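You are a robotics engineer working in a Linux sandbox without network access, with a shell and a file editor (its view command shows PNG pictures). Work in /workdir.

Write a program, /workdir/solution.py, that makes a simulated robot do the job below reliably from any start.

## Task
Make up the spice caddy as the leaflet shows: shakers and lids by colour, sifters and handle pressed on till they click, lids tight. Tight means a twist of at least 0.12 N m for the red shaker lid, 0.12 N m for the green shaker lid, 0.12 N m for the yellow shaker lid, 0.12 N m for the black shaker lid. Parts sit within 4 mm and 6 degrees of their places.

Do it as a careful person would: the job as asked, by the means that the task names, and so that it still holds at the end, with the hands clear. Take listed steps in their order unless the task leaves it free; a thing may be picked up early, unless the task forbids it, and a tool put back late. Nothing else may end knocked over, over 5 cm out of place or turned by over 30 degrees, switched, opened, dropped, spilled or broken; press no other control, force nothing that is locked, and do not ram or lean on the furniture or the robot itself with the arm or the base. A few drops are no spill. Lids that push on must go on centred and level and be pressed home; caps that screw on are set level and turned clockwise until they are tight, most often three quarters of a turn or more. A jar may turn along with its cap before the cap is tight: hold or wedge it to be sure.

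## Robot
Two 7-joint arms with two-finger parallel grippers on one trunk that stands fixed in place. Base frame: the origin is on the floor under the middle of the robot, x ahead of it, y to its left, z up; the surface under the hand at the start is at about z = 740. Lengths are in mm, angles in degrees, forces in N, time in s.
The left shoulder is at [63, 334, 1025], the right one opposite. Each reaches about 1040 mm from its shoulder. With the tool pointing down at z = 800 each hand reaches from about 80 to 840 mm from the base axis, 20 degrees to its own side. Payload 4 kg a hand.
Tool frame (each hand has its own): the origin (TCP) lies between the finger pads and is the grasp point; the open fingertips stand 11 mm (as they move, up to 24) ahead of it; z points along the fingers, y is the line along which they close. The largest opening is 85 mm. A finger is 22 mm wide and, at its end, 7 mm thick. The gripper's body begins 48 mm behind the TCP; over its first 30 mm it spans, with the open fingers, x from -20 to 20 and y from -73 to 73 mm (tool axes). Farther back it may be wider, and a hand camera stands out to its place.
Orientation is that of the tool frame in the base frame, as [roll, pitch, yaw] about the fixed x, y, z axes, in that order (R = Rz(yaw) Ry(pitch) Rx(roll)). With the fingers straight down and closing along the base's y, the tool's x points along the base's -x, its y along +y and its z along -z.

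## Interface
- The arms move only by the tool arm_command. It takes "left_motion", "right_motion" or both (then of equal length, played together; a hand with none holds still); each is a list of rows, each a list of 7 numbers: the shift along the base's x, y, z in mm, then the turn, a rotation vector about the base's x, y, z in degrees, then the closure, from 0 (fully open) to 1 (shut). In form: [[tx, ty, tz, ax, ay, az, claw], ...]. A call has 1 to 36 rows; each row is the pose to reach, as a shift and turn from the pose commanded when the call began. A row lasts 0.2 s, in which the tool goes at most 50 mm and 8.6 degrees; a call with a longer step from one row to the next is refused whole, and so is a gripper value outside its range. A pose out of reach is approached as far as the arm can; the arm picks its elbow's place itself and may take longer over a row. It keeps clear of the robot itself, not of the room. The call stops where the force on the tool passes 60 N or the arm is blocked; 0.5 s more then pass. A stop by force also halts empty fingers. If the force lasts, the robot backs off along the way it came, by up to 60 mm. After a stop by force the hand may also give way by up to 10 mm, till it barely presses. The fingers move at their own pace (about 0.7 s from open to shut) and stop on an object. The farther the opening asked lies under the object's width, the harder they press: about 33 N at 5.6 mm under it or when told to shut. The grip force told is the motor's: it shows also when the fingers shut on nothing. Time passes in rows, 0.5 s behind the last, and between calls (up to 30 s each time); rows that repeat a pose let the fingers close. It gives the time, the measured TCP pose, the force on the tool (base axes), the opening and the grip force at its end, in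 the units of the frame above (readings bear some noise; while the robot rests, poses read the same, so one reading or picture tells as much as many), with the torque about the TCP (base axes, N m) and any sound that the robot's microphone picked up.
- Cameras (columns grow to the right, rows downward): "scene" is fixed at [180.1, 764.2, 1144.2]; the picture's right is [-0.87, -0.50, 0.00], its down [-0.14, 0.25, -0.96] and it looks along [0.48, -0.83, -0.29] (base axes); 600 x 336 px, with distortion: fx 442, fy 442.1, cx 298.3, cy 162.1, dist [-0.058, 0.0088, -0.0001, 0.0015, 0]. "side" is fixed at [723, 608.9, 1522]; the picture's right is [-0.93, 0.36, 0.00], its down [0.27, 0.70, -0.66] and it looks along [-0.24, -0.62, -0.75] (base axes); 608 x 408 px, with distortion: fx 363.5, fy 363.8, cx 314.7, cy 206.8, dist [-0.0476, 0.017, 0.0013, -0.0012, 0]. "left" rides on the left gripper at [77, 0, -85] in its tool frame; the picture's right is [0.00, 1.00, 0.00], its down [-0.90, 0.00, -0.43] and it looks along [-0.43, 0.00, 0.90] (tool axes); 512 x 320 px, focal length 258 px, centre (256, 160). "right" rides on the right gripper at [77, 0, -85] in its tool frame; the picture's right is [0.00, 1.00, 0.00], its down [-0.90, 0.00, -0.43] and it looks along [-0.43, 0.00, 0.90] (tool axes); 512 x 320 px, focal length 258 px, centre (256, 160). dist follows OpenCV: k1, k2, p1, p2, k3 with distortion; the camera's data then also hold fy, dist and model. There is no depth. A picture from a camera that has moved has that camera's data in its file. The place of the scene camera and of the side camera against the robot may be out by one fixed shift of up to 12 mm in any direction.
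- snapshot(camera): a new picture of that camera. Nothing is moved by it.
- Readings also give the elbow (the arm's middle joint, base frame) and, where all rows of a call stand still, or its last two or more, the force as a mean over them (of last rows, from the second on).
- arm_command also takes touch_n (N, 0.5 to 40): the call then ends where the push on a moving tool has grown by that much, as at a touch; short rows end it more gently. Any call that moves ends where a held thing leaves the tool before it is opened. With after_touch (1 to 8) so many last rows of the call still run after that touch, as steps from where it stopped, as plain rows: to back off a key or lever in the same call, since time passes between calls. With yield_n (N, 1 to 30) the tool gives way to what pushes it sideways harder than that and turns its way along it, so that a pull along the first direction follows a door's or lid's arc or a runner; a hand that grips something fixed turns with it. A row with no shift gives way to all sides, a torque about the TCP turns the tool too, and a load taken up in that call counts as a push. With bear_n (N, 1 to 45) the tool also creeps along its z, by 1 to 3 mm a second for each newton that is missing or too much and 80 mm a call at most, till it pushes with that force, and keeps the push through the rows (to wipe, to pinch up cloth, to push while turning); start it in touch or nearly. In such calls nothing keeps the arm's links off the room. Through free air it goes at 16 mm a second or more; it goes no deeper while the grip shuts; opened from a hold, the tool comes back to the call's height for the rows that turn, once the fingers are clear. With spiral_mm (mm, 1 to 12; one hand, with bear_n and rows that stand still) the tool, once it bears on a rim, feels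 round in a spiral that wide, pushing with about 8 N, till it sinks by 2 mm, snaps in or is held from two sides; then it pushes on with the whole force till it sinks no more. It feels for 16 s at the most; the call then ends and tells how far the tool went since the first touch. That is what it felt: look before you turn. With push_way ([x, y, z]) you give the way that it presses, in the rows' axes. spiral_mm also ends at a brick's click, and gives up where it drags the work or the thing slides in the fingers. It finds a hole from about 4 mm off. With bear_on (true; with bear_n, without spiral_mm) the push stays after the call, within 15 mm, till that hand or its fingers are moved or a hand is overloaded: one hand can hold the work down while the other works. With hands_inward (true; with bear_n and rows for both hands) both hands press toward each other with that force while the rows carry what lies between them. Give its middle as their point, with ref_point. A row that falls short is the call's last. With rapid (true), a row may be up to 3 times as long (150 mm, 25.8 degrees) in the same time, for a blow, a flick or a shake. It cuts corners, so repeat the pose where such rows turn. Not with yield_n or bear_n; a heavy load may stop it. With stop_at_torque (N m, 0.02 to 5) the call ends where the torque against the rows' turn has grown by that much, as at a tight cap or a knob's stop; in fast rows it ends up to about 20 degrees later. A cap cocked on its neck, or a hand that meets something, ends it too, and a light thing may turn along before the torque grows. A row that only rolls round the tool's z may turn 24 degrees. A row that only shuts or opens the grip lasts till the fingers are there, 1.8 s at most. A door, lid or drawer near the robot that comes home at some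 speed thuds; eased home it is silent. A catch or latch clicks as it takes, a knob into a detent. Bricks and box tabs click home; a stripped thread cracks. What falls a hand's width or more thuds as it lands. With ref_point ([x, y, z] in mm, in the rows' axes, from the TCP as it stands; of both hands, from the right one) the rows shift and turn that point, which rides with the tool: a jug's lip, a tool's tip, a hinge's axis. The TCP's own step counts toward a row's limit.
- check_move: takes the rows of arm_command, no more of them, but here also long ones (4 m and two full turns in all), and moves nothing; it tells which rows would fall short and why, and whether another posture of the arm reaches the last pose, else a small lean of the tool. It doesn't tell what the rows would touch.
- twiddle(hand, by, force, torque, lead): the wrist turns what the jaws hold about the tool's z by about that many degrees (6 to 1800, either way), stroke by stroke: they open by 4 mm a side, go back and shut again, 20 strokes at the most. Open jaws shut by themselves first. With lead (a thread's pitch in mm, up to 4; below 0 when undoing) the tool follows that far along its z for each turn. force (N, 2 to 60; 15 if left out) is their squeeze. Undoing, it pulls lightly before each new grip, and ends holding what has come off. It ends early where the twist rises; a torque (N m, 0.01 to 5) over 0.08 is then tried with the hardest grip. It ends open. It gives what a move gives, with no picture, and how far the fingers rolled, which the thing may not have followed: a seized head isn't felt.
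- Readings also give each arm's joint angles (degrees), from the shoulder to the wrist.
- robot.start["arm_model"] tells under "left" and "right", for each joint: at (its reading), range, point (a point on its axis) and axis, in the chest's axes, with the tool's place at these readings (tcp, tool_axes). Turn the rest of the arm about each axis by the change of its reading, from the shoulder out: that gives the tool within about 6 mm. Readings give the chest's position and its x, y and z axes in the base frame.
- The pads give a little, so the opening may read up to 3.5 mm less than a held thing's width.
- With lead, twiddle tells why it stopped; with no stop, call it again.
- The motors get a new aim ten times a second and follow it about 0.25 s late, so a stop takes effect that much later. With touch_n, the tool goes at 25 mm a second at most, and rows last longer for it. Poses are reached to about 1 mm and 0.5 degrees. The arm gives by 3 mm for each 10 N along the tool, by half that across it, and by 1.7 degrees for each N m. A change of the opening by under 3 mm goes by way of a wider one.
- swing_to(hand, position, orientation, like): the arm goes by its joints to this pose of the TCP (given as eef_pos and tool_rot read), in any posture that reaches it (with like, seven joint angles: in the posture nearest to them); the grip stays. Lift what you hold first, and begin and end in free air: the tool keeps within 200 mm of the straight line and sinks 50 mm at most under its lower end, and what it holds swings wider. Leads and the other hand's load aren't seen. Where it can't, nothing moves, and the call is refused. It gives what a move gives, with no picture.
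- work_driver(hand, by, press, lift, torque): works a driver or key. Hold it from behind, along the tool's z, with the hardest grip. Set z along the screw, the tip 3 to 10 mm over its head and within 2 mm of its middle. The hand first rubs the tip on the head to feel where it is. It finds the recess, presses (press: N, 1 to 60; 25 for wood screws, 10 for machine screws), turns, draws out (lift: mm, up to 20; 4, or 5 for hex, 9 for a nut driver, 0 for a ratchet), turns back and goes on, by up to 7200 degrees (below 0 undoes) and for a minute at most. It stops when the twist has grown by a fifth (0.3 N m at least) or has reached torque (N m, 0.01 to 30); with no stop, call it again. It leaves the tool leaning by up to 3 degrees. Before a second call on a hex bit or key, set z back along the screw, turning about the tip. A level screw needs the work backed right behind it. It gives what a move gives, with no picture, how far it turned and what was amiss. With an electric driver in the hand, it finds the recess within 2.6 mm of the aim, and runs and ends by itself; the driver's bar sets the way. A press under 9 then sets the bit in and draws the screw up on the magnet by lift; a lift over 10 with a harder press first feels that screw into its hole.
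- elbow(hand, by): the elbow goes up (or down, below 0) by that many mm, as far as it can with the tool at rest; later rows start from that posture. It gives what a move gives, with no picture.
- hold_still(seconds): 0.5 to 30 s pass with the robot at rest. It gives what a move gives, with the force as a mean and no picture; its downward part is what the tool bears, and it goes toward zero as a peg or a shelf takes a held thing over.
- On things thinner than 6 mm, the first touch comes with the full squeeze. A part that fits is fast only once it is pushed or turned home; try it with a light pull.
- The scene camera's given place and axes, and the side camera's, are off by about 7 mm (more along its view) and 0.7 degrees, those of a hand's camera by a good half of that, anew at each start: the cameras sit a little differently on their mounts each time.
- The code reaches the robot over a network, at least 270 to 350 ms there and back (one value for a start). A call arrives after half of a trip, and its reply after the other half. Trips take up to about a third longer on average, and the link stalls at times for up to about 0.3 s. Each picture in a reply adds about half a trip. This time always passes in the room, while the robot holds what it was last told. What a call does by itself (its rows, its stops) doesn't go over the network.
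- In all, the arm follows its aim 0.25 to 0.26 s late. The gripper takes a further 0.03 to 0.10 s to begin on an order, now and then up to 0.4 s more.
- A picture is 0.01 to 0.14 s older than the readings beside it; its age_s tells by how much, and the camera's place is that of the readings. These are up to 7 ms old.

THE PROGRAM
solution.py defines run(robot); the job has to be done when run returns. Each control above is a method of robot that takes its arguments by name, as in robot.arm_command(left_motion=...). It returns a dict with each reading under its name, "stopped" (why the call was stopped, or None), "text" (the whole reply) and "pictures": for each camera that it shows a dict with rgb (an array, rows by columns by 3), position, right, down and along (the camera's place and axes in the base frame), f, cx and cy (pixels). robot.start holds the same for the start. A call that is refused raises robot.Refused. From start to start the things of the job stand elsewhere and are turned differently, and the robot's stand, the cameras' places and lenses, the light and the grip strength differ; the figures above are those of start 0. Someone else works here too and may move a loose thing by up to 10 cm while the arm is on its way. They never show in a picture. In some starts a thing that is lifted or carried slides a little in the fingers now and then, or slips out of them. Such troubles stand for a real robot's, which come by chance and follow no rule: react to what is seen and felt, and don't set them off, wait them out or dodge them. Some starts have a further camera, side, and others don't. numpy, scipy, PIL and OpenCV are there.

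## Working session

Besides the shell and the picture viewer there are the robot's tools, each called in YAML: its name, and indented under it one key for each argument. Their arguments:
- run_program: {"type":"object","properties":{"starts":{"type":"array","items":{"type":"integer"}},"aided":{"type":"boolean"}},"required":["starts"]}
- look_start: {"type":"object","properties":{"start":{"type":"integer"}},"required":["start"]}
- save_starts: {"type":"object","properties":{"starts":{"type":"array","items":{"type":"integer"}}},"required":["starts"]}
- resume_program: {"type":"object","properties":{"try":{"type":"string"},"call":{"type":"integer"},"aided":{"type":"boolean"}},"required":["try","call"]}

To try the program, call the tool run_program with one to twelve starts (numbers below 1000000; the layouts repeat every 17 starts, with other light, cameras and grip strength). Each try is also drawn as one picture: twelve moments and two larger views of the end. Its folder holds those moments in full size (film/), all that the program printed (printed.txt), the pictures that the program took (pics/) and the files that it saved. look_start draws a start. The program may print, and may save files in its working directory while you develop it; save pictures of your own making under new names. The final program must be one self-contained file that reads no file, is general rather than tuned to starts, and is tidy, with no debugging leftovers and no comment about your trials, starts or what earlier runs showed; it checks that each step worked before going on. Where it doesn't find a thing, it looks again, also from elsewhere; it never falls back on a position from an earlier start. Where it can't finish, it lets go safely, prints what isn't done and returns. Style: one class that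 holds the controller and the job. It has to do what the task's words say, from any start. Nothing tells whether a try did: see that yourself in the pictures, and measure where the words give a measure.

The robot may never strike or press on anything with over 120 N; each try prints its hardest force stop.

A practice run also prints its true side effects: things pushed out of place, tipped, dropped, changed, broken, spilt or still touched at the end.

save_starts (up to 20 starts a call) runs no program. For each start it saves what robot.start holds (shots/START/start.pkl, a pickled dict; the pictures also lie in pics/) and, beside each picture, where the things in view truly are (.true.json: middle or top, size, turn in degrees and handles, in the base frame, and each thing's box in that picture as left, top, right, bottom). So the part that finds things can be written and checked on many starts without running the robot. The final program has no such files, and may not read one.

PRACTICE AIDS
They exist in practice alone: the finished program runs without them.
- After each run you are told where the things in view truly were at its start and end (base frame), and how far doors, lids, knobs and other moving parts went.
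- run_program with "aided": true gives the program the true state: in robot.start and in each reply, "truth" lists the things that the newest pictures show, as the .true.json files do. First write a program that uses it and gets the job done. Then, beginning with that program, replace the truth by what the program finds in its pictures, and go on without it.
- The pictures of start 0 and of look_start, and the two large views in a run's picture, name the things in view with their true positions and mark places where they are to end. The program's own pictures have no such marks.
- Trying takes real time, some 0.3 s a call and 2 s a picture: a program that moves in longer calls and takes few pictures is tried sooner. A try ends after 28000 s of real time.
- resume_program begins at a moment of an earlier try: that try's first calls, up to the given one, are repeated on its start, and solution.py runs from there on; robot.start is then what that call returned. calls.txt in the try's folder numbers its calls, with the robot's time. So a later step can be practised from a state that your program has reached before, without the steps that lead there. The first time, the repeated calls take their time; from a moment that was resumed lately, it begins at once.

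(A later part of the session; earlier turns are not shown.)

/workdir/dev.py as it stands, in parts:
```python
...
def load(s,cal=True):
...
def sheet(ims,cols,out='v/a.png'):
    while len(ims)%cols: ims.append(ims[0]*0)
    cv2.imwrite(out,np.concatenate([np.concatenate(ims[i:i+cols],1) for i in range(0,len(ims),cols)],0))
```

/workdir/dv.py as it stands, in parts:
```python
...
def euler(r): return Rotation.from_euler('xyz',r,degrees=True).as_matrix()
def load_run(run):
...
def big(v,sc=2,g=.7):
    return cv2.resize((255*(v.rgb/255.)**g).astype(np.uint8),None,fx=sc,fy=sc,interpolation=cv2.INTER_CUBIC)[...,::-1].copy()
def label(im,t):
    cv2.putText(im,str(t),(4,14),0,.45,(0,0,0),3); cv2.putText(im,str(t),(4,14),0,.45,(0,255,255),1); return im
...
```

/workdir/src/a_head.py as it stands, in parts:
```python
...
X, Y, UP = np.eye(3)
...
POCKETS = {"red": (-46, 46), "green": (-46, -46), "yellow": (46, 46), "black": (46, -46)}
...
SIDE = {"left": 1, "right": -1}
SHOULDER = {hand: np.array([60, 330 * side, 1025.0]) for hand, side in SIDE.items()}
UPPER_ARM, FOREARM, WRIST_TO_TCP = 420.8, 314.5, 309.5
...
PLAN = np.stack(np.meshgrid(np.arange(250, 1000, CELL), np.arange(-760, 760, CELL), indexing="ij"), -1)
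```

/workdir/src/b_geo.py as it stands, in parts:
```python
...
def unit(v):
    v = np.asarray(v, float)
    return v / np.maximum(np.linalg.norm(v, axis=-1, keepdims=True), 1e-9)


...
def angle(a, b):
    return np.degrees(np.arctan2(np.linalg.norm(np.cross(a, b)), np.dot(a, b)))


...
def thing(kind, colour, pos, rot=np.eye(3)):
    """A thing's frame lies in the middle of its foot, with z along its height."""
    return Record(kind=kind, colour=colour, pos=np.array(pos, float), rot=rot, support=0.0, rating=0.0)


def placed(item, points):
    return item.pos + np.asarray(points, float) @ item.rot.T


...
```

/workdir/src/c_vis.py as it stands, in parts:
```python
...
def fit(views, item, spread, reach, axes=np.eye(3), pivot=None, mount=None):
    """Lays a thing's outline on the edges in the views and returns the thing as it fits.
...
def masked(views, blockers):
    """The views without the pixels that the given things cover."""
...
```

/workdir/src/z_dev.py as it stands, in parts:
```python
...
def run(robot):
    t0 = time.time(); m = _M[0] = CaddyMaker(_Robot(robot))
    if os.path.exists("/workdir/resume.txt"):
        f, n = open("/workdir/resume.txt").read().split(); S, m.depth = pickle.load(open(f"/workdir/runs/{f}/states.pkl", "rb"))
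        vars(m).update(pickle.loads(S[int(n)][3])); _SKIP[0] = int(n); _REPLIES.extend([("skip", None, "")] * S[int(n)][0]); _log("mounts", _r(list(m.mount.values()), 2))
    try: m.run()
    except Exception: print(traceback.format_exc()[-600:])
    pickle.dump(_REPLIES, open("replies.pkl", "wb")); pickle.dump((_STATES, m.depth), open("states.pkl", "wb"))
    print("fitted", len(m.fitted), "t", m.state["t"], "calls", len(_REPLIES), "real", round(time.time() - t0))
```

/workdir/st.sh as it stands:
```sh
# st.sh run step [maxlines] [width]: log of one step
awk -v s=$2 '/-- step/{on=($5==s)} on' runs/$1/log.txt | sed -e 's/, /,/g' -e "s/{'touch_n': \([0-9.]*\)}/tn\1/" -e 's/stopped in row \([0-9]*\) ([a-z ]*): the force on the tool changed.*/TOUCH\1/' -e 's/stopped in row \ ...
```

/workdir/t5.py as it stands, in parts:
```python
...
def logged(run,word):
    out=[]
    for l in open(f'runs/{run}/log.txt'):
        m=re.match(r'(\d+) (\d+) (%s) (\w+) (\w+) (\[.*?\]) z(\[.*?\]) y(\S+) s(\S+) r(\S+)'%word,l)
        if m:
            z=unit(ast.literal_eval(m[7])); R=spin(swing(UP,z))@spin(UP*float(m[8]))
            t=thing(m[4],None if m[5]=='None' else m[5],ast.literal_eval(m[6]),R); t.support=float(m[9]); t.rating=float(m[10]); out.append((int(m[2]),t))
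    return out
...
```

View /workdir/runs/009_start38/film.png

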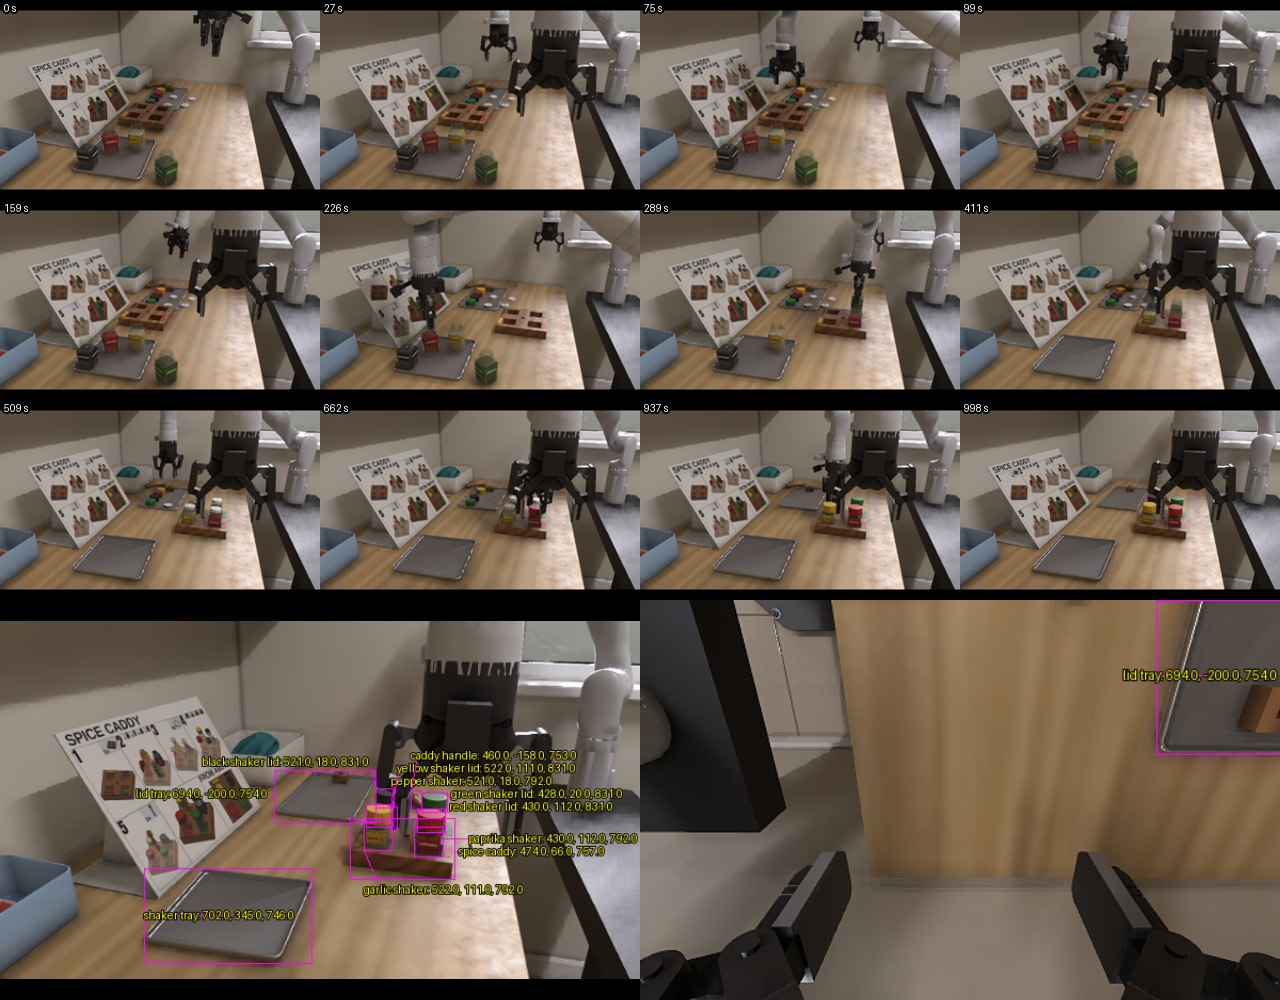

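```bash
cd /workdir && cat dev.py t4.py; ls data shots | head -60; python3 - <<'E'
import json,glob
for s in range(17):
    T={}
    for f in glob.glob(f'/workdir/shots/{s}/pics/*.true.json'):
        d=json.load(open(f))
        for t in (d if isinstance(d,list) else d.get('things',[])): T[t['name']]=t
    g=lambda n:(T[n].get('centre') or T[n].get('middle') or T[n].get('top')) if n in T else None
    print(s,g('spice caddy'),g('lid tray'),g('shaker tray'),g('caddy handle'),T.get('caddy handle',{}).get('tilt'))
E
```

```text
import pickle, glob, sys
for f in ('a_head','b_geo','c_vis','d_arm'): exec(open(f'/workdir/src/{f}.py').read())
STARTS=sorted(int(f[5:-4]) for f in glob.glob('data/*.pkl'))
CAL=pickle.load(open('cal.pkl','rb'))
COL=dict(paprika='red',oregano='green',garlic='yellow',pepper='black')
def load(s,cal=True):
    d=pickle.load(open(f'data/{s}.pkl','rb')); V=[]
    for p in d['views']:
        v=make_view(p,p['tcp'],p['rot'],p['opening'],CAL[s,p['hand']] if cal else np.zeros(6)); v.tag=p['tag']; v.hand=p['hand']; v.rgb=p['rgb']; V.append(v)
    for h in ('left','right'):
        t=table_tone([v for v in V if v.hand==h and v.tag=='survey'])
        for v in V:
            if v.hand==h: v.tones-=t
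    T=[]
    for t in d['things']:
        n=t['name']; w=n.split()
        if 'size' not in t: continue
        c=np.array(t['centre']); foot=[*c[:2],t['foot_top_z'][0]]; R=spin(UP*t['yaw'])
        if w[-1]=='shaker': u=thing('shaker',COL[w[0]],foot,R)
        elif w[-1]=='lid': u=thing('lid',w[0],foot)
        elif w[-1]=='sifter': u=thing('sifter','white',foot)
        elif n=='spice caddy': u=thing('caddy',None,foot,spin(UP*(t['yaw']+90)))
        elif w[-1]=='tray': u=thing('tray','long' if w[0]=='lid' else 'square',foot,spin(UP*(t['yaw']+90)))
        elif w[-1]=='handle': u=thing('handle' if t['tilt']<30 else 'lying',None,foot); u.t=t
        else: continue
        u.name=n; T.append(u)
    return V,T
def draw(v,item,sc=3,half=70,img=None):
    P,_=outline(item,(v.pos-item.pos)@item.rot); uv=project(v,placed(item,P)); c=(uv.max(0)+uv.min(0))/2
    im=cv2.getRectSubPix(v.image.astype(np.uint8) if not hasattr(v,'rgb') else v.rgb,(2*half+1,)*2,tuple(map(float,c))); im=cv2.resize((255*(im/255.)**.7).astype(np.uint8),None,fx=sc,fy=sc,interpolation=cv2.INTER_CUBIC)[...,::-1].copy()
    for q in uv: cv2.circle(im,tuple(((q-c+half+.5)*sc-.5).round().astype(int).tolist()),1,(255,255,0),-1)
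    return im
def sheet(ims,cols,out='v/a.png'):
    while len(ims)%cols: ims.append(ims[0]*0)
    cv2.imwrite(out,np.concatenate([np.concatenate(ims[i:i+cols],1) for i in range(0,len(ims),cols)],0))
from dev import *
import time,collections
S=collections.defaultdict(list); ims=[]
for s in (list(map(int,sys.argv[1:])) or STARTS):
    V,T=load(s); sv=[v for v in V if v.tag=='survey']; t0=time.time()
    allowed=np.ones(PLAN.shape[:2],bool); known=[]
    def log(kind,colour,C):
        tr=[t for t in T if (t.kind.replace('lying','handle'),t.colour)==(kind,colour)]
        d=[min(np.hypot(*(middle(c)-t.pos)[:2]) for t in tr) for c in C]
        good=[(c.rating,c.support,e) for c,e in zip(C,d) if e<6]; good=good[:len(tr)]; bad=[c.rating for c,e in zip(C,d) if e>=6]
        if len(good)<len(tr) or max(bad,default=0)>min(good)[0]: print('FAIL',s,kind,colour,[(round(float(c.rating),2),round(e)) for c,e in zip(C,d)][:4])
        ye=abs(wrap(heading(C[0].rot[:,0])-heading(tr[0].rot[:,0]),90)) if kind=='shaker' else 0
        if good: S[kind,colour].append((min(good)[0],min(g[1] for g in good),max(bad,default=0),max(g[2] for g in good),ye))
    for kind,colour in (('caddy',None),('tray','long'),('tray','square')):
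        C=search(sv,kind,colour,allowed,2); log(kind,colour,C); known.append(C[0]); allowed&=~footprint(C[0],40)
    depth=surroundings(sv,known); allowed=(depth<0)&~footprint(known[0],5)
    for kind,colour in [('lid',c) for c in POCKETS]+[('shaker',c) for c in POCKETS]+[('sifter','white'),('handle',None)]:
        vs=sv+([v for v in V if v.tag=='caddy handle'] if kind=='handle' else [])
        C=search(vs,kind,colour,allowed,7 if kind=='sifter' else 3); log(kind,colour,C)
        if kind=='handle':
            h=C[0]; vs=seeing([v for v in V if v.hand=='right' and v.tag in('survey','caddy handle')],h); h=settle(vs,h,10.,2.)
            ims+=[draw(v,h,2,90) for v in vs[-2:]]; print(s,'handle',round(h.rating,2),middle(h).round(1),h.rot[:,2].round(2),[(t.t['centre'],t.t['tilt']) for t in T if hasattr(t,'t')],round(time.time()-t0))
for k,a in S.items():
    a=np.array(a); print(k,'rating',a[:,0].min().round(2),np.median(a[:,0]).round(2),'sup',a[:,1].min().round(2),'bad',a[:,2].max().round(2),'err',a[:,3].max().round(1),a[:,4].max().round(1))
sheet([ims[i] for i in range(1,len(ims),2)]+ims[0:4:2],5)
data:
17.pkl
18.pkl
19.pkl
20.pkl
21.pkl
22.pkl
24.pkl
25.pkl
26.pkl
28.pkl
30.pkl
32.pkl
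33.pkl

shots:
0
1
10
11
12
13
14
15
16
2
3
4
5
6
7
8
9
0 [655.0, -46.0, 757.0] [645.0, -350.0, 754.0] [654.0, 186.0, 746.0] [645.0, -465.0, 819.0] 0
1 [602.0, -39.0, 757.0] [595.0, -350.0, 754.0] [595.0, 195.0, 746.0] [595.0, -465.0, 819.0] 0
2 [654.0, 76.0, 757.0] [648.0, -206.0, 754.0] [659.0, 358.0, 746.0] [608.0, -393.0, 758.0] 93
3 [705.0, 5.0, 757.0] [695.0, -300.0, 754.0] [711.0, 249.0, 746.0] [708.0, -443.0, 757.0] 88
4 [699.0, 66.0, 757.0] [695.0, -200.0, 754.0] [702.0, 345.0, 746.0] [779.0, -326.0, 764.0] 99
5 [690.0, 122.0, 757.0] [692.0, -192.0, 754.0] [722.0, 374.0, 746.0] [692.0, -307.0, 819.0] 0
6 [694.0, 20.0, 757.0] [727.0, -307.0, 754.0] [695.0, 250.0, 746.0] [733.0, -421.0, 819.0] 0
7 [728.0, -10.0, 757.0] [704.0, -295.0, 754.0] [695.0, 250.0, 746.0] [705.0, -410.0, 819.0] 0
8 [596.0, 157.0, 757.0] [595.0, -150.0, 754.0] [595.0, 400.0, 746.0] [595.0, -265.0, 819.0] 0
9 [647.0, 29.0, 757.0] [645.0, -250.0, 754.0] [645.0, 300.0, 746.0] [645.0, -365.0, 819.0] 0
10 [615.0, 50.0, 757.0] [595.0, -250.0, 754.0] [604.0, 290.0, 746.0] [595.0, -365.0, 819.0] 0
11 [604.0, 162.0, 757.0] [614.0, -160.0, 754.0] [595.0, 400.0, 746.0] [625.0, -274.0, 819.0] 0
12 [637.0, 77.0, 757.0] [668.0, -238.0, 754.0] [645.0, 300.0, 746.0] [672.0, -353.0, 819.0] 0
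13 [643.0, -16.0, 757.0] [657.0, -310.0, 754.0] [645.0, 224.0, 746.0] [606.0, -520.0, 756.0] 92
14 [641.0, 118.0, 757.0] [654.0, -202.0, 754.0] [645.0, 350.0, 746.0] [658.0, -317.0, 819.0] 0
15 [604.0, 10.0, 757.0] [595.0, -300.0, 754.0] [604.0, 256.0, 746.0] [595.0, -415.0, 819.0] 0
16 [571.0, 108.0, 757.0] [595.0, -200.0, 754.0] [595.0, 350.0, 746.0] [567.0, -344.0, 762.0] 97
```

```bash
cd /workdir && cat > t9.py <<'E'
from dev import *
ims=[]
for r in sorted(glob.glob('runs/00[89]*')):
    try: S,depth=pickle.load(open(r+'/states.pkl','rb'))
    except Exception as e: continue
    s=int(r.split('start')[1])
    ys=[PLAN[0,np.argmax(depth[int((x-250)/2)]<0),1] for x in (420,460,500,540,580,620)]
    print(s,s%17,ys)
    im=np.dstack([(depth<0)*200]*3).astype(np.uint8)[::-1,::-1][::2,::2].copy(); cv2.putText(im,str(s),(4,14),0,.45,(0,255,255),1); ims.append(im)
sheet(ims,3)
E
python3 t9.py; cat runs/009_start38/printed.txt
```

```text
34 0 [np.float64(-680.0), np.float64(-680.0), np.float64(-680.0), np.float64(-678.0), np.float64(-678.0), np.float64(-678.0)]
36 2 [np.float64(-534.0), np.float64(-528.0), np.float64(-528.0), np.float64(-528.0), np.float64(-528.0), np.float64(-530.0)]
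37 3 [np.float64(-628.0), np.float64(-628.0), np.float64(-628.0), np.float64(-628.0), np.float64(-628.0), np.float64(-628.0)]
38 4 [np.float64(-528.0), np.float64(-528.0), np.float64(-528.0), np.float64(-528.0), np.float64(-528.0), np.float64(-528.0)]
39 5 [np.float64(-532.0), np.float64(-528.0), np.float64(-530.0), np.float64(-528.0), np.float64(-528.0), np.float64(-528.0)]
42 8 [np.float64(-492.0), np.float64(-484.0), np.float64(-478.0), np.float64(-478.0), np.float64(-478.0), np.float64(-478.0)]
44 10 [np.float64(-580.0), np.float64(-580.0), np.float64(-578.0), np.float64(-578.0), np.float64(-578.0), np.float64(-580.0)]
47 13 [np.float64(-630.0), np.float64(-628.0), np.float64(-628.0), np.float64(-628.0), np.float64(-628.0), np.float64(-628.0)]
49 15 [np.float64(-630.0), np.float64(-632.0), np.float64(-630.0), np.float64(-630.0), np.float64(-630.0), np.float64(-630.0)]
50 16 [np.float64(-560.0), np.float64(-530.0), np.float64(-526.0), np.float64(-526.0), np.float64(-526.0), np.float64(-526.0)]
fit_handle : the right hand stopped in row 25 (right hand): the arm was blocked (upper arm on something outside); the commanded pose is now the measured one
fit_handle : the right hand stopped in row 4 (right hand): the arm was blocked (upper arm on something outside); the commanded pose is now the measured one
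fit_handle : the right hand stopped in row 4 (right hand): the arm was blocked (upper arm on something outside); the commanded pose is now the measured one
not done: fit_handle
not done: inspect
fitted 12 t 997.8 calls 355 real 1226
```

View /workdir/v/a.png

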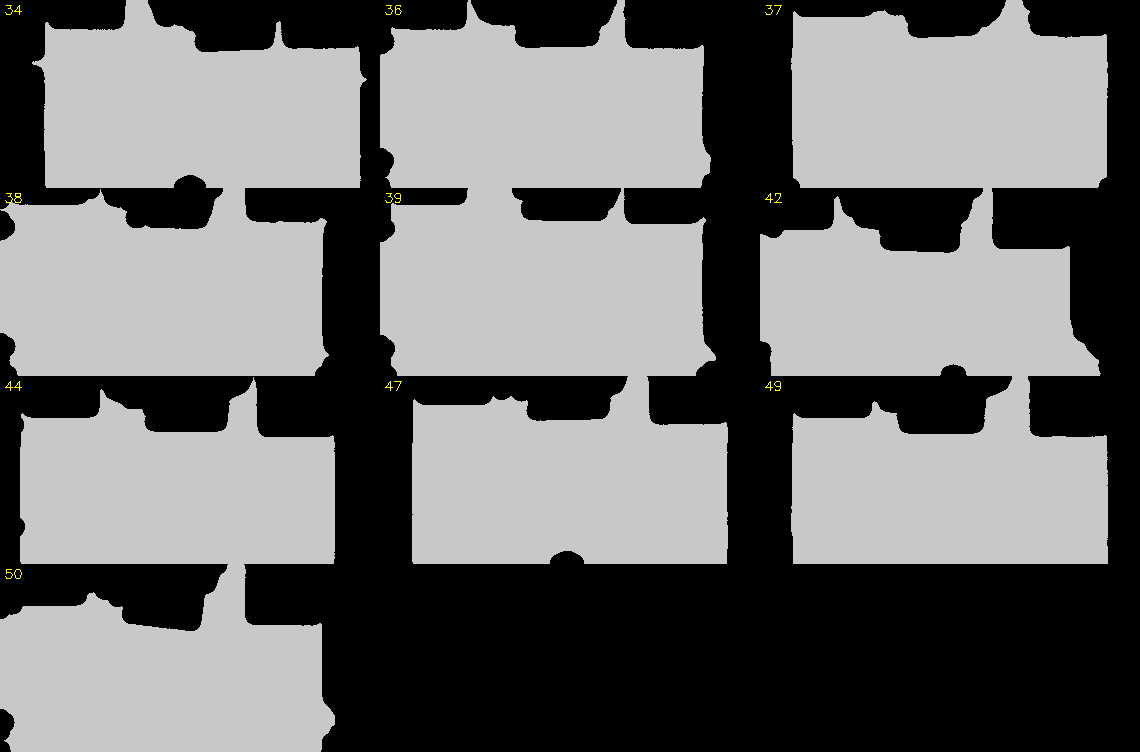

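```bash
cd /workdir && cat > t9.py <<'E'
from dv import *
rows=[]
for r in sorted(glob.glob('runs/009*')):
    R=pickle.load(open(r+'/replies.pkl','rb'))
    for i,(n,k,o) in enumerate(R):
        if isinstance(o,str) or n!='arm_command': continue
        h='left' if 'left_motion' in k else 'right'
        pos=np.array(o[h+'_eef_pos']); rot=euler(o[h+'_tool_rot']); J=o[h+'_joint angles']; E=np.array(o[h+'_elbow'])-SHOULDER[h]
        w=pos-WRIST_TO_TCP*rot[:,2]-SHOULDER[h]; way=unit(w); up=unit(UP-way*way[2]); left=np.cross(up,way)
        sw=np.degrees(np.arctan2(E@left,E@up)); t=-rot[:,2]; sw0=np.degrees(np.arctan2(t@left,t@up))
        rows.append((int(r[-2:]),i+1,SIDE[h],sw,sw0,J[4],J[5],J[2],J[0],angle(t,UP),np.linalg.norm(w),*(E+SHOULDER[h])))
A=np.array(rows); np.set_printoptions(suppress=True,precision=0,linewidth=150)
for s in (1,-1):
    B=A[A[:,2]==s]; print(s,'swivel',np.percentile(B[:,3],(0,5,50,95,100)),'j5',np.percentile(B[:,5],(0,5,50,95,100)))
    V=B[B[:,9]<2]; print(' vertical: swivel',np.percentile(V[:,3],(0,5,50,95,100)),'j5',np.percentile(V[:,5],(0,5,50,95,100)))
B=A[A[:,9]>25]; print(B[::6])
E
python3 t9.py
```

```text
1 swivel [-30. -22.  -2.  18.  32.] j5 [-56. -27.  -6.  14.  33.]
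 vertical: swivel [-30. -22.  -2.  17.  32.] j5 [-39. -26.  -4.  14.  33.]
-1 swivel [-49. -23.  -5.  14.  30.] j5 [-89. -18.   4.  25. 105.]
 vertical: swivel [-33. -21.  -5.  13.  23.] j5 [-26. -17.   3.  22.  30.]
[[  37.  403.   -1.    9.   12.    1.   97.   12.   -9.   40.  637.  426. -392. 1228.]
 [  37.  412.   -1.    7.   14.    3.  111.   12.   -9.   40.  655.  389. -388. 1278.]
 [  37.  423.   -1.   28.   47.   17.   76.   35.   74.   48.  622.  167.   10. 1246.]
 [  37.  435.   -1.   28.   49.   18.   81.   37.   74.   48.  631.  162.   -4. 1267.]
 [  37.  450.   -1.  -47.  -47.   -1.   45.  -63.  -61.   46.  422.  214. -625. 1286.]
 [  37.  456.   -1.  -43.  -45.   -4.   54.  -52.  -61.   47.  463.  224. -640. 1263.]
 [  38.  354.   -1.  -34.  -40.   -6.   75.  -49.  -27.   38.  544.  308. -463. 1340.]
 [  47.  332.   -1.    1.  -39.  -61.   48.    3.  -44.   40.  360.  259. -535. 1335.]
 [  47.  340.   -1.  -40.  -46.   -8.   59.  -45.   -9.   47.  570.  427. -393. 1222.]
 [  47.  391.    1.   28.   40.  -16.   51.  -32.  -16.   40.  536.  392.  431. 1260.]
 [  47.  412.    1.   22.   33.  -15.   54.  -27.   -9.   32.  537.  364.  386. 1309.]
 [  47.  420.    1.   21.   32.  -15.   52.  -26.   -9.   32.  537.  375.  386. 1300.]
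 [  50.   94.    1.  -17.   46.  -54.   92.   24.  -16.   48.  568.  375.  427. 1286.]
 [  50.  103.    1.  -19.   40.  -47.   81.   28.  -25.   48.  441.  342.  469. 1306.]
 [  50.  110.    1.  -19.   42.  -46.   84.   29.  -24.   48.  444.  325.  454. 1328.]
 [  50.  362.   -1.   -5.  -28.  -25.   59.   -6.  -15.   32.  452.  316. -402. 1355.]
 [  50.  371.   -1.   -5.  -32.  -22.   75.   -7.  -16.   32.  480.  246. -389. 1397.]
 [  50.  382.   -1.   11.   43.   96.   29.   20.   83.   52.  407.   97.  -84. 1361.]
 [  50.  394.   -1.   11.   42.   81.   29.   25.   87.   52.  420.   81. -116. 1386.]
 [  50.  409.   -1.   11.   48.   33.   69.   17.   77.   52.  475.  136.  -35. 1319.]
 [  50.  416.   -1.   10.   51.   33.   75.   16.   77.   52.  480.  126.  -63. 1342.]
 [  50.  431.   -1.  -11.  -34.  -28.   54.  -13.  -13.   40.  470.  385. -407. 1281.]
 [  50.  439.   -1.    6.   40.   28.  109.    9.   67.   42.  710.  209.   17. 1211.]
 [  50.  454.   -1.    4.   40.   28.  103.    9.   68.   43.  699.  210.   20. 1200.]
 [  50.  466.   -1.    6.   42.   29.  109.    9.   68.   43.  709.  208.   19. 1210.]
 [  50.  477.   -1.    8.   16.    5.   92.   12.   49.   44.  594.  293.  -70. 1264.]]
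```

```bash
cd /workdir && for r in runs/00[5-9]*; do if grep -q "held thing left" $r/log.txt 2>/dev/null; then echo $r; grep -B4 -A1 "held thing left" $r/log.txt | grep -v "settle\|!!" | cut -c1-170 | sed 's/, /,/g'; fi; done; cat ih.py
```

```text
runs/008_start6
  390 162 arm_c l [537.3,169.9,801.4] [179.9,0.1,-2.9] F [0.4,-0.1,0.0] T 0.0 w 45.9 
  393 163 arm_c l [536.8,170.0,829.4] [179.9,0.0,-2.9] F [0.0,-0.6,-1.4] T -0.04 w 45.9 
393 164 in_hand shaker yellow [536.8,169.7,768.4] z[0.009,-0.0,1.0] y-2.9 s0.79 r0.25 tool [0.0,0.1,61.0] d [-0.1,0.2,-0.4] [-0.0,-0.6,0.0]
  396 165 arm_c l [536.0,170.0,913.0] [-179.8,-0.2,-2.9] F [0.5,-0.6,-0.4] T 0.0 w 0.0  stopped in row 7 (left hand): the held thing left the tool; the commanded po
396 165 == recover
runs/009_start50
  343 133 arm_c l [546.4,301.6,805.6] [-180.0,0.0,1.0] F [-1.0,1.0,2.0] w 46.2 
343 133 plan shaker [546.8,302.0,804.8] yaw -179 lean 0 open 64.0 room 9.0 worth 15.0 True
  346 134 arm_c l [547.7,302.0,832.9] [-180.0,-0.0,1.0] F [-0.0,0.0,-1.0] w 46.2 
346 135 in_hand shaker yellow [547.6,302.0,771.0] z[0.006,-0.002,1.0] y-179.4 s0.82 r0.42 ERR[-0.2,-0.1,0.0] tilt 0/0 tool [-0.3,0.1,61.9] d [-0.6,0.1,0.2] [0.0
  349 136 arm_c l [546.6,302.0,913.7] [-180.0,-0.0,1.0] F [-0.0,0.0,-1.0] w 0.0  stopped in row 7 (left hand): the held thing left the tool; the commanded pose is n
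349 136 == find_again shaker yellow
--
960 343 plan handle [572.5,-355.6,778.0] yaw -245 lean 0 open 29.0 room 2.0 worth -21.5 True
  962 344 arm_c r [571.7,-355.0,804.9] [180.0,-0.0,-65.0] F [-1.0,-1.0,-1.0] w 15.5 
962 345 in_hand handle None [536.2,-278.8,795.9] z[0.417,-0.904,-0.099] y-63.1 s0.67 r0.45 ERR[-0.5,0.7,0.7] tilt 96/96 tool [-84.1,0.2,8.9] d [0.0,0.2,0.3] [-0
962 345 == set_down
  970 346 arm_c r [383.7,-250.3,806.2] [-180.0,-6.0,-60.0] F [0.0,1.0,0.0] w 0.0  stopped in row 10 (right hand): the held thing left the tool; the commanded pose i
970 346 == find_again handle
import re,glob,ast,sys,numpy as np,collections
S=collections.defaultdict(list)
for f in sorted(glob.glob(f'runs/{sys.argv[1]}_*/log.txt')):
    for l in open(f):
        m=re.match(r'\d+ (\d+) (in_hand|settle) (\w+) (\w+) .* s(\S+) r\S+ (?:ERR(\[.*?\]) tilt (\d+)/(\d+))? ?(?:tool (\[.*?\]))? ?d (\[.*?\]) (.*)',l)
        if not m: continue
        e=np.array(ast.literal_eval(m[6] or '[0,0,0]')); d=np.array(ast.literal_eval(m[10])); s=float(m[5]); rot=np.abs(ast.literal_eval(m[11])).max()
        S[m[2],m[3]].append((s,np.hypot(*e[:2])))
        if abs(e).max()>2.5 or (m[2]=='in_hand' and (abs(d).max()>2 or rot>2.5)) or s<.5 or abs(int(m[7] or 0)-int(m[8] or 0))>3:
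            print(f.split('/')[1][9:],m[1],m[2],m[3],m[4],'s',s,'err',e.tolist(),f'tilt {m[7]}/{m[8]}','d',d.tolist(),m[11])
for k,a in S.items(): a=np.array(a); print(k,len(a),'sup',np.percentile(a[:,0],[2,10,50]).round(2),'err',np.percentile(a[:,1],[50,90,98]).round(1))
```

```bash
cd /workdir && sh st.sh 009_start37 14 40 170; sh st.sh 009_start37 10 24 170
```

```text
271 -- step 14 fit_lid black after call 270
271 == fit_lid black
272 r [735.8,-242.8,901.7] [-180,0,0] F [-1,0,0] w 65.6 
273 r [736.5,-242.2,825.1] [-180,0,0] F [-1,0,0] w 65.6 
274 r [736,-242,800.4] [-180,0,0] F [0,0,0] w 65.6 tn6
275 settle lid black [735,-241.6,744] z[0,0,1] y0.0 s0.65 r0.23 ERR[0,0.4,0.5] tilt 0/0 d [-0.5,0.5,0] 0.0
276 r [735.1,-241.3,791.3] [-180,0,0] F [1,0,0] w 65.6 
277 r [735.2,-241.5,772.3] [-180,0,0] F [-1,0,0] w 65.6 tn4
278 settle lid black [734.8,-241.6,743.8] z[0,0,1] y0.0 s0.69 r0.33 ERR[-0.2,0.4,0.3] tilt 0/0 d [-0.2,0,-0.1] 0.0
279 r [735.3,-241.5,772.4] [-180,0,0] F [-1,0,0] w 46.9 
279 plan lid [735,-241.6,772.6] yaw -180 lean 0 open 65.0 room 9.2 worth 15.0 True
280 r [735.5,-242.1,800.8] [-180,0,0] F [-1,0,0] w 46.9 
281 in_hand lid black [735.1,-242.1,772.3] z[-0.018,-0.003,1] y180.0 s1.00 r0.40 ERR[-1.1,-0.1,-0.2] tilt 1/0 tool [-0.5,0.1,28.5] d [0.1,0.1,0] [0,1,0]
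282 r [735.6,-241.7,882.3] [180,0,0] F [0,0,0] w 46.9 
283 r [578.4,-41.9,881.9] [180,1,116] F [0,-1,-1] w 46.9 
284 in_hand lid black [578.9,-42.6,853.4] z[-0.008,0.013,1] y-64.2 s0.87 r0.81 ERR[-0.2,-0.4,-0.1] tilt 1/1 tool [-0.4,0.1,28.5] d [0,0,0] [0,-1,0]
284 settle caddy None [523.6,-7.5,740] z[0,0,1] y9.7 s0.96 r0.58 ERR[-0.4,-0.5,0] tilt 0/0 d [-0.8,-0.4,0] -1.2
285 r [577.3,-44.4,872.1] [180,0,115] F [0,0,-1] w 46.9 tn6
286 r [576.3,-44,856.4] [180,0,115] F [0,0,0] w 46.9 tn5 TOUCH20
286 push 9.4
287 r [577,-44.2,877.2] [180,0,115] F [-1,0,0] w 46.9 
288 r [576.2,-44.4,882.7] [180,0,115] F [1,0,1] w 46.9 
289 r [576.2,-44.4,882.5] [180,0,115] F [0,0,1] w 46.9 
290 in_hand lid black [576.5,-44.7,853.9] z[-0.002,0.002,1] y-65.2 s0.92 r0.85 ERR[0.5,-0.7,0.4] tilt 0/0 tool [-0.5,0.1,28.6] d [-0.1,0,0.1] [0,-0.2,0]
290 settle caddy None [523.8,-7.3,740] z[0,0,1] y9.7 s0.94 r0.54 ERR[-0.2,-0.3,0] tilt 0/0 d [0.1,0.2,0] -0.0
291 r [576.5,-44.4,871.7] [180,0,115] F [1,0,0] w 46.9 tn6
292 r [576.8,-45.3,866.8] [180,0,115] F [1,0,0] w 46.9 tn5 TOUCH10
292 push 19.7
293 r [576.6,-45,877.4] [180,0,115] F [0,0,1] w 46.9 
294 r [576.2,-45,882.4] [180,0,115] F [0,0,0] w 46.9 
295 r [575.9,-44.2,882.5] [180,0,115] F [1,0,0] w 46.9 
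296 in_hand lid black [576.3,-44.5,853.9] z[-0.002,0.003,1] y-65.2 s0.94 r0.88 ERR[0.3,-0.5,0.4] tilt 0/0 tool [-0.5,0.1,28.6] d [0,0,0] [0,-0.1,0]
296 settle caddy None [523.7,-7.5,740] z[0,0,1] y9.7 s0.98 r0.56 ERR[-0.3,-0.5,0] tilt 0/0 d [0,-0.1,0] -0.0
297 r [575.3,-43.2,871.7] [180,0,115] F [1,1,0] w 46.9 tn6
298 r [576.1,-43,867.4] [180,0,115] F [0,1,1] w 46.9 tn5 TOUCH10
298 push 20.3
299 r [575.7,-43.3,876.7] [180,0,115] F [0,0,0] w 46.9 
300 r [576.2,-43.2,882.4] [180,0,115] F [0,-1,-1] w 46.9 
301 r [576.3,-44.6,882.1] [180,-1,115] F [0,0,0] w 46.9 
302 in_hand lid black [576.6,-44.7,853.5] z[0.002,-0.004,1] y-65.2 s0.94 r0.87 ERR[0.6,-0.8,0] tilt 0/1 tool [-0.5,0.1,28.6] d [0,0,0] [0,0,0]
197 -- step 10 fit_sifter black after call 196
197 == fit_sifter black
198 r [527.8,-164.1,904.2] [-180,0,15] F [0,0,0] w 57.0 
199 r [526.2,-164.4,810.1] [-180,0,15] F [0,0,0] w 57.0 
200 r [529.1,-164,785] [-180,0,15] F [0,0,0] w 57.0 tn6
201 settle sifter None [529.2,-164.9,739.9] z[0,0,1] y0.0 s0.93 r0.89 ERR[-0.8,0.1,0.4] tilt 0/0 d [0.2,-0.3,-0.1] 0.0
202 r [528.7,-164.3,774.7] [-180,0,15] F [0,0,0] w 57.0 
203 r [529.2,-164.8,764.6] [-180,0,15] F [0,0,0] w 57.0 tn4
204 settle sifter None [529.1,-165,739.9] z[0,0,1] y0.0 s0.94 r0.87 ERR[-0.9,0,0.4] tilt 0/0 d [-0.1,-0.1,-0.1] 0.0
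205 r [529.4,-164.6,764.1] [-180,0,15] F [0,0,-1] w 38.0 
205 plan sifter [529.2,-164.9,764.9] yaw -165 lean 0 open 56.0 room 9.3 worth 14.9 True
206 r [529,-164.7,793.3] [-180,0,15] F [1,1,0] w 38.0 
207 in_hand sifter None [529.9,-164.4,771] z[-0.041,-0.015,0.999] y-165.0 s0.84 r0.70 ERR[0.7,0.5,1.5] tilt 2/0 tool [1.1,0,22.3] d [1.3,0,-1.9] [0,2.5,0]
208 r [528.8,-164.5,872.4] [-180,0,15] F [0,0,0] w 38.0 
209 r [582,-37.6,871.3] [180,3,120] F [0,-1,0] w 38.0 
210 in_hand sifter None [581.8,-37.2,849.4] z[-0.006,0.003,1] y-59.5 s0.81 r0.65 ERR[-0.3,0.8,1.9] tilt 0/3 tool [1.6,-0.1,21.8] d [0.6,-0.1,-0.5] [0,-0.1,0]
210 settle caddy None [525.3,-4.9,740] z[0,0,1] y15.3 s0.99 r0.61 ERR[0.3,0.1,0] tilt 0/0 d [-0.1,0.6,0] -0.1
211 r [582.3,-36.9,861.8] [180,3,120] F [0,0,0] w 38.0 tn6
212 r [582.1,-37,851.6] [180,2,120] F [-4,-1,16] w 38.0 tn20 heard: snap
212 push 1.2
213 r [581.8,-36.9,851.8] [180,2,120] F [0,0,1] w 48.7 
214 r [582.7,-37.3,901.3] [180,3,120] F [1,0,0] w 48.7 
```

```bash
cd /workdir && cat t5.py; cat > t9.py <<'E'
from dv import *
V,R=load_run('009_start37')
sheet([label(big(V[n],2)[100:640,200:830],n) for n in (284,290,210,207)],2)
E
python3 t9.py
```

```text
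exec(open('dv.py').read())
def logged(run,word):
    out=[]
    for l in open(f'runs/{run}/log.txt'):
        m=re.match(r'(\d+) (\d+) (%s) (\w+) (\w+) (\[.*?\]) z(\[.*?\]) y(\S+) s(\S+) r(\S+)'%word,l)
        if m:
            z=unit(ast.literal_eval(m[7])); R=spin(swing(UP,z))@spin(UP*float(m[8]))
            t=thing(m[4],None if m[5]=='None' else m[5],ast.literal_eval(m[6]),R); t.support=float(m[9]); t.rating=float(m[10]); out.append((int(m[2]),t))
    return out
if __name__=='__main__':
    V,R=load_run('008_start15'); L=dict(logged('008_start15','settle')); L.update(logged('008_start15','in_hand'))
    ims=[]
    for n,k in ((96,96),(127,127),(163,163),(184,184)):
        v=V[n]; t=L[k]; eye=(v.pos-t.pos)@t.rot; q=round(heading(eye)/90); Rf=t.rot@spin(UP*90*q)
        for depth in (23.2,20.9):
            g=np.stack(np.meshgrid(np.arange(-26,26,.125),np.arange(72,-6,-.125)),-1)
            P=t.pos+np.dstack([np.full(g.shape[:2],depth),g])@Rf.T
            im=sample(v.rgb,project(v,P),cv2.INTER_CUBIC); im=(255*(im/255.)**.6).astype(np.uint8)[...,::-1].copy()
            for z in range(0,71,5): cv2.line(im,(0,(72-z)*8),(12 if z%10 else 24,(72-z)*8),(255,255,0)); 
            for y in range(-25,26,5): cv2.line(im,((y+26)*8,0),((y+26)*8,12),(255,255,0))
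            ims.append(im)
    sheet(ims[::2]+ims[1::2],4)
```

View /workdir/v/a.png

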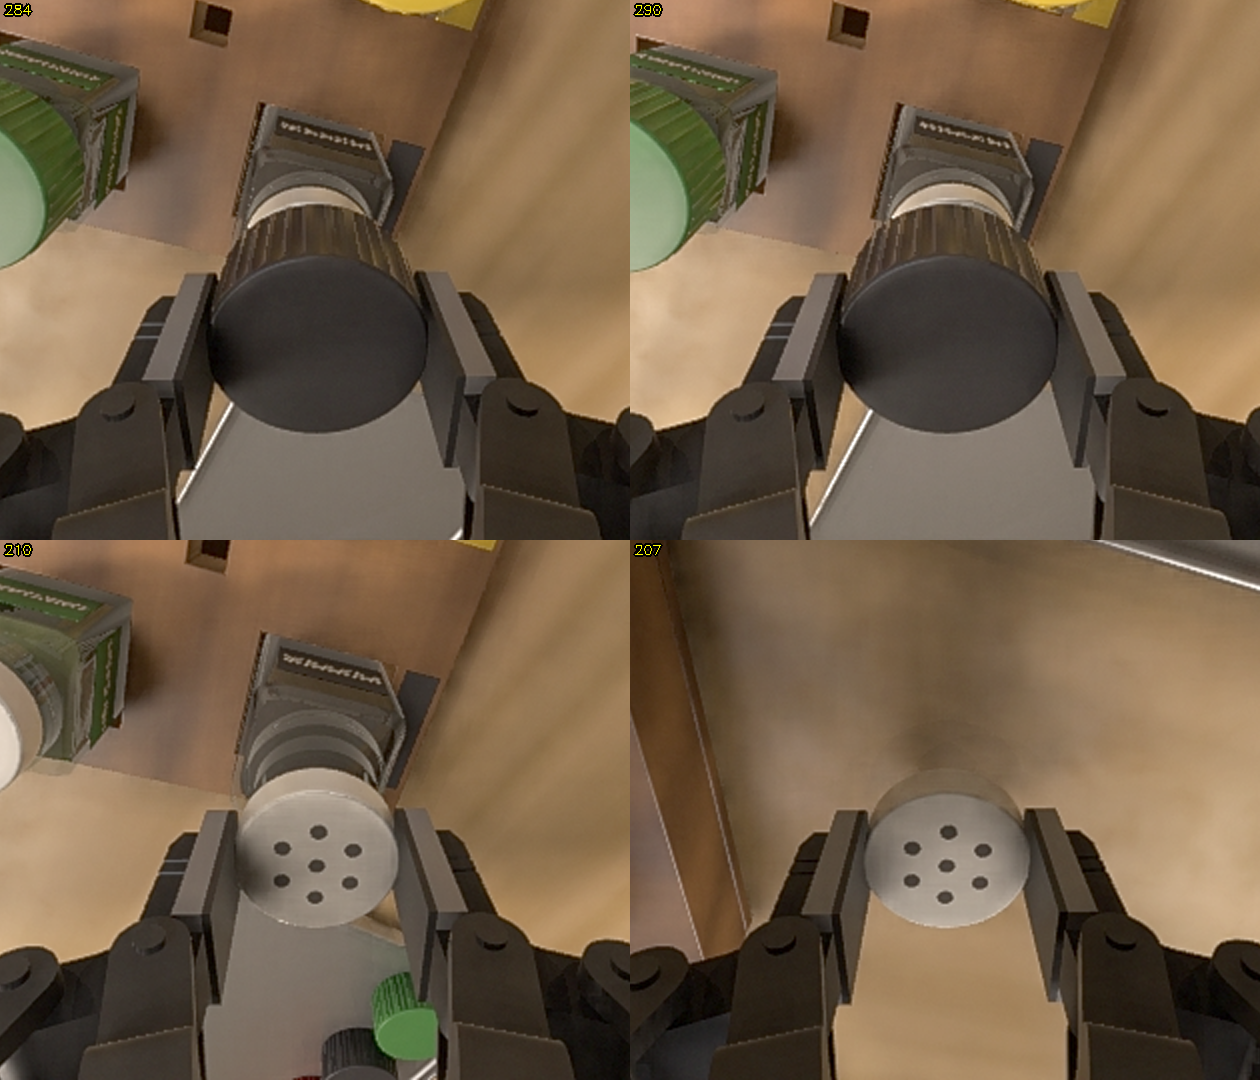

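```bash
cd /workdir && cat > t9.py <<'E'
from t5 import *
out=[]
for run in sorted(r[5:] for r in glob.glob('runs/009*')):
    V,R=load_run(run); H=dict(logged(run,'in_hand')); C={n:t for n,t in logged(run,'settle') if t.kind=='caddy'}
    P={int(l.split()[1]):float(l.split()[3]) for l in open(f'runs/{run}/log.txt') if l.split()[2]=='push'}
    for n,h in H.items():
        if h.kind!='lid' or n not in C or n+2 not in P: continue
        v=V[n]; c=C[n]; s=thing('sifter',None,placed(c,(*POCKETS[h.colour],88.5)))
        f=fit(masked([v],[h]),s,(1.5,1.5,0.1,0,0,0),4.0)
        u=min((u for u in v.truth if 'shaker' in u['name'] and 'lid' not in u['name'] and 'tray' not in u['name']),key=lambda u:np.linalg.norm(np.array(u['centre'])[:2]-s.pos[:2]))
        o=R[n+1][2]; foot=np.array(o[v.hand+'_eef_pos'])+(h.pos-v.tcp)
        print(run[9:],n,h.colour,'s%.2f'%f.support,'fit-seat',(f.pos-s.pos)[:2].round(1),'true-seat',(np.array(u['centre'])-s.pos)[:2].round(1),'miss %.1f %.1f'%(np.hypot(*(foot-f.pos)[:2]),np.hypot(*(foot-u['centre'])[:2])),'push',P[n+2])
E
python3 t9.py
```

```text
34 227 red s0.73 fit-seat [0.1 0.4] true-seat [0.4 0.1] miss 0.2 0.3 push 4.9
34 247 green s0.27 fit-seat [ 0.2 -1. ] true-seat [-0.1 -1. ] miss 1.4 1.5 push 4.7
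34 266 yellow s0.65 fit-seat [ 0.5 -0. ] true-seat [ 0.3 -0.5] miss 0.9 0.7 push 4.5
34 294 black s0.63 fit-seat [0.7 0.6] true-seat [1.  0.7] miss 1.4 1.6 push 3.9
36 227 red s0.70 fit-seat [-0.4 -0.5] true-seat [-0.5 -0.6] miss 1.0 1.1 push 4.4
36 247 green s0.70 fit-seat [ 1.  -0.3] true-seat [ 1.1 -0.7] miss 1.3 1.7 push 4.5
36 266 yellow s0.40 fit-seat [0.  0.6] true-seat [-0.4  0.7] miss 0.4 0.5 push 4.2
36 285 black s0.60 fit-seat [1.1 0.7] true-seat [1.2 0.5] miss 1.2 1.0 push 9.0
36 291 black s0.63 fit-seat [1. 1.] true-seat [1.3 0.6] miss 2.0 2.0 push 17.6
36 297 black s0.70 fit-seat [1.2 1. ] true-seat [1.1 0.8] miss 1.7 1.7 push 20.5
36 303 black s0.59 fit-seat [1.3 0.9] true-seat [1.4 0.5] miss 1.5 1.3 push 19.7
36 326 black s0.72 fit-seat [1.1 1. ] true-seat [1.1 0.8] miss 1.2 1.1 push 19.9
36 332 black s0.80 fit-seat [1.1 1.2] true-seat [1.4 0.7] miss 1.2 1.3 push 19.9
36 338 black s0.75 fit-seat [1.1 1.1] true-seat [1.3 0.9] miss 0.8 1.1 push 20.2
36 344 black s0.73 fit-seat [1.1 1. ] true-seat [1.2 0.7] miss 1.8 1.6 push 9.5
36 367 black s0.70 fit-seat [1.1 1.1] true-seat [1.3 0.6] miss 1.5 1.5 push 17.8
36 373 black s0.73 fit-seat [1.1 1.1] true-seat [1.1 0.6] miss 0.7 0.6 push 17.7
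36 379 black s0.73 fit-seat [1.1 1.1] true-seat [1.3 0.7] miss 1.4 1.5 push 19.7
36 385 black s0.58 fit-seat [1.1 1.2] true-seat [1.1 0.7] miss 2.3 1.9 push 20.5
37 227 red s0.37 fit-seat [0.1 0.2] true-seat [ 0.6 -0.1] miss 0.5 1.0 push 4.2
37 246 green s0.53 fit-seat [ 1.  -0.1] true-seat [ 0.8 -0.1] miss 0.9 0.6 push 4.9
37 265 yellow s0.56 fit-seat [0.6 0.6] true-seat [1.1 1.2] miss 1.4 2.2 push 4.6
37 284 black s0.50 fit-seat [1.1 0.7] true-seat [1.3 1.1] miss 1.0 1.4 push 9.4
37 290 black s0.57 fit-seat [1.1 0.8] true-seat [1.1 0.9] miss 1.7 1.8 push 19.7
37 296 black s0.56 fit-seat [0.9 1. ] true-seat [1.2 1.1] miss 1.5 1.7 push 20.3
37 302 black s0.53 fit-seat [0.8 1. ] true-seat [1.2 1.1] miss 2.3 2.5 push 20.2
37 325 black s0.63 fit-seat [0.8 0.9] true-seat [1.2 0.7] miss 1.6 1.3 push 8.8
37 331 black s0.65 fit-seat [0.9 1. ] true-seat [1.2 1.1] miss 1.0 1.1 push 17.3
37 337 black s0.68 fit-seat [0.9 0.9] true-seat [1.  0.9] miss 1.5 1.6 push 9.4
37 343 black s0.63 fit-seat [0.9 1. ] true-seat [1.1 1. ] miss 1.6 1.6 push 20.1
37 366 black s0.70 fit-seat [0.8 0.9] true-seat [0.9 0.9] miss 1.8 1.7 push 3.8
38 229 red s0.33 fit-seat [-0.4  0.6] true-seat [0.1 0.6] miss 1.0 0.9 push 9.2
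38 235 red s0.67 fit-seat [-0.3  0.9] true-seat [-0.3  0.6] miss 0.6 0.4 push 9.1
38 241 red s0.53 fit-seat [-0.3  0.8] true-seat [-0.1  0.6] miss 1.8 1.6 push 20.3
38 247 red s0.43 fit-seat [-0.4  0.7] true-seat [-0.1  0.6] miss 1.1 1.3 push 3.7
38 282 green s0.64 fit-seat [0.6 0.6] true-seat [0.8 0.8] miss 0.5 0.8 push 8.7
38 288 green s0.77 fit-seat [0.6 0.8] true-seat [0.5 0.8] miss 1.1 1.1 push 3.8
38 307 yellow s0.37 fit-seat [0.2 0.6] true-seat [0.3 1.4] miss 0.4 0.9 push 4.4
38 326 black s0.61 fit-seat [0.3 0.5] true-seat [0.6 0.1] miss 0.4 0.7 push 3.6
39 225 red s0.63 fit-seat [1.  0.6] true-seat [0.9 0.8] miss 0.7 0.8 push 19.3
39 231 red s0.60 fit-seat [0.8 0.6] true-seat [0.8 0.9] miss 1.6 1.6 push 3.3
39 266 green s0.51 fit-seat [-0.5 -0.3] true-seat [-0.4 -0.4] miss 1.4 1.5 push 8.8
39 272 green s0.60 fit-seat [-0.5 -0.5] true-seat [-0.2 -0.7] miss 0.3 0.7 push 4.1
39 291 yellow s0.47 fit-seat [ 0.3 -0.8] true-seat [ 0.3 -0.6] miss 0.6 0.4 push 9.8
39 297 yellow s0.40 fit-seat [ 0.4 -1. ] true-seat [ 0.3 -0.6] miss 0.7 0.5 push 5.0
39 316 black s0.51 fit-seat [ 0.3 -0.1] true-seat [0.6 0.7] miss 0.7 0.6 push 3.5
42 303 red s0.73 fit-seat [0.2 0.6] true-seat [-0.1  0.7] miss 0.7 0.7 push 4.2
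42 322 green s0.87 fit-seat [0.3 0.2] true-seat [0.9 0.5] miss 0.2 0.7 push 4.2
42 341 yellow s0.17 fit-seat [0.4 0.3] true-seat [0.8 0.8] miss 1.0 1.6 push 4.4
42 360 black s0.63 fit-seat [0.2 0.6] true-seat [1.  0.2] miss 1.1 0.6 push 3.6
44 257 red s0.65 fit-seat [-0.1  0.8] true-seat [0.9 0.8] miss 1.0 1.9 push 4.6
44 276 green s0.75 fit-seat [ 0.7 -0.1] true-seat [ 0.7 -0.1] miss 1.6 1.7 push 3.9
44 295 yellow s0.58 fit-seat [0.7 0.8] true-seat [0.9 0.8] miss 1.1 1.1 push 9.1
44 301 yellow s0.63 fit-seat [0.7 0.9] true-seat [0.5 0.9] miss 1.4 1.3 push 4.1
44 373 black s0.73 fit-seat [0.6 0.1] true-seat [ 0.9 -0.2] miss 0.4 0.8 push 4.1
47 232 red s0.57 fit-seat [-0.7 -0.9] true-seat [ 0.  -1.2] miss 2.1 2.0 push 9.5
47 238 red s0.40 fit-seat [-0.6 -0.1] true-seat [ 0.  -1.1] miss 0.7 1.5 push 4.8
47 257 green s0.50 fit-seat [0.  0.7] true-seat [0.1 0.5] miss 1.6 1.4 push 9.2
47 263 green s0.67 fit-seat [-0.   0.7] true-seat [-0.   0.6] miss 0.7 0.6 push 4.0
47 282 yellow s0.77 fit-seat [ 0.5 -0.7] true-seat [ 0.4 -0.8] miss 0.7 0.6 push 4.8
47 301 black s0.53 fit-seat [-0.5  0.4] true-seat [-0.4  0.7] miss 0.6 0.5 push 4.5
50 272 red s0.61 fit-seat [-0.4  0.3] true-seat [-0.2  0.7] miss 1.8 2.0 push 3.9
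50 291 green s0.68 fit-seat [ 0.  -0.6] true-seat [ 0.2 -0.9] miss 0.9 1.2 push 3.9
50 310 yellow s0.40 fit-seat [0.2 0.8] true-seat [0.9 0.5] miss 0.5 0.8 push 4.7
50 329 black s0.87 fit-seat [ 0.1 -0.5] true-seat [-0.2 -0.1] miss 1.0 1.3 push 3.9
```

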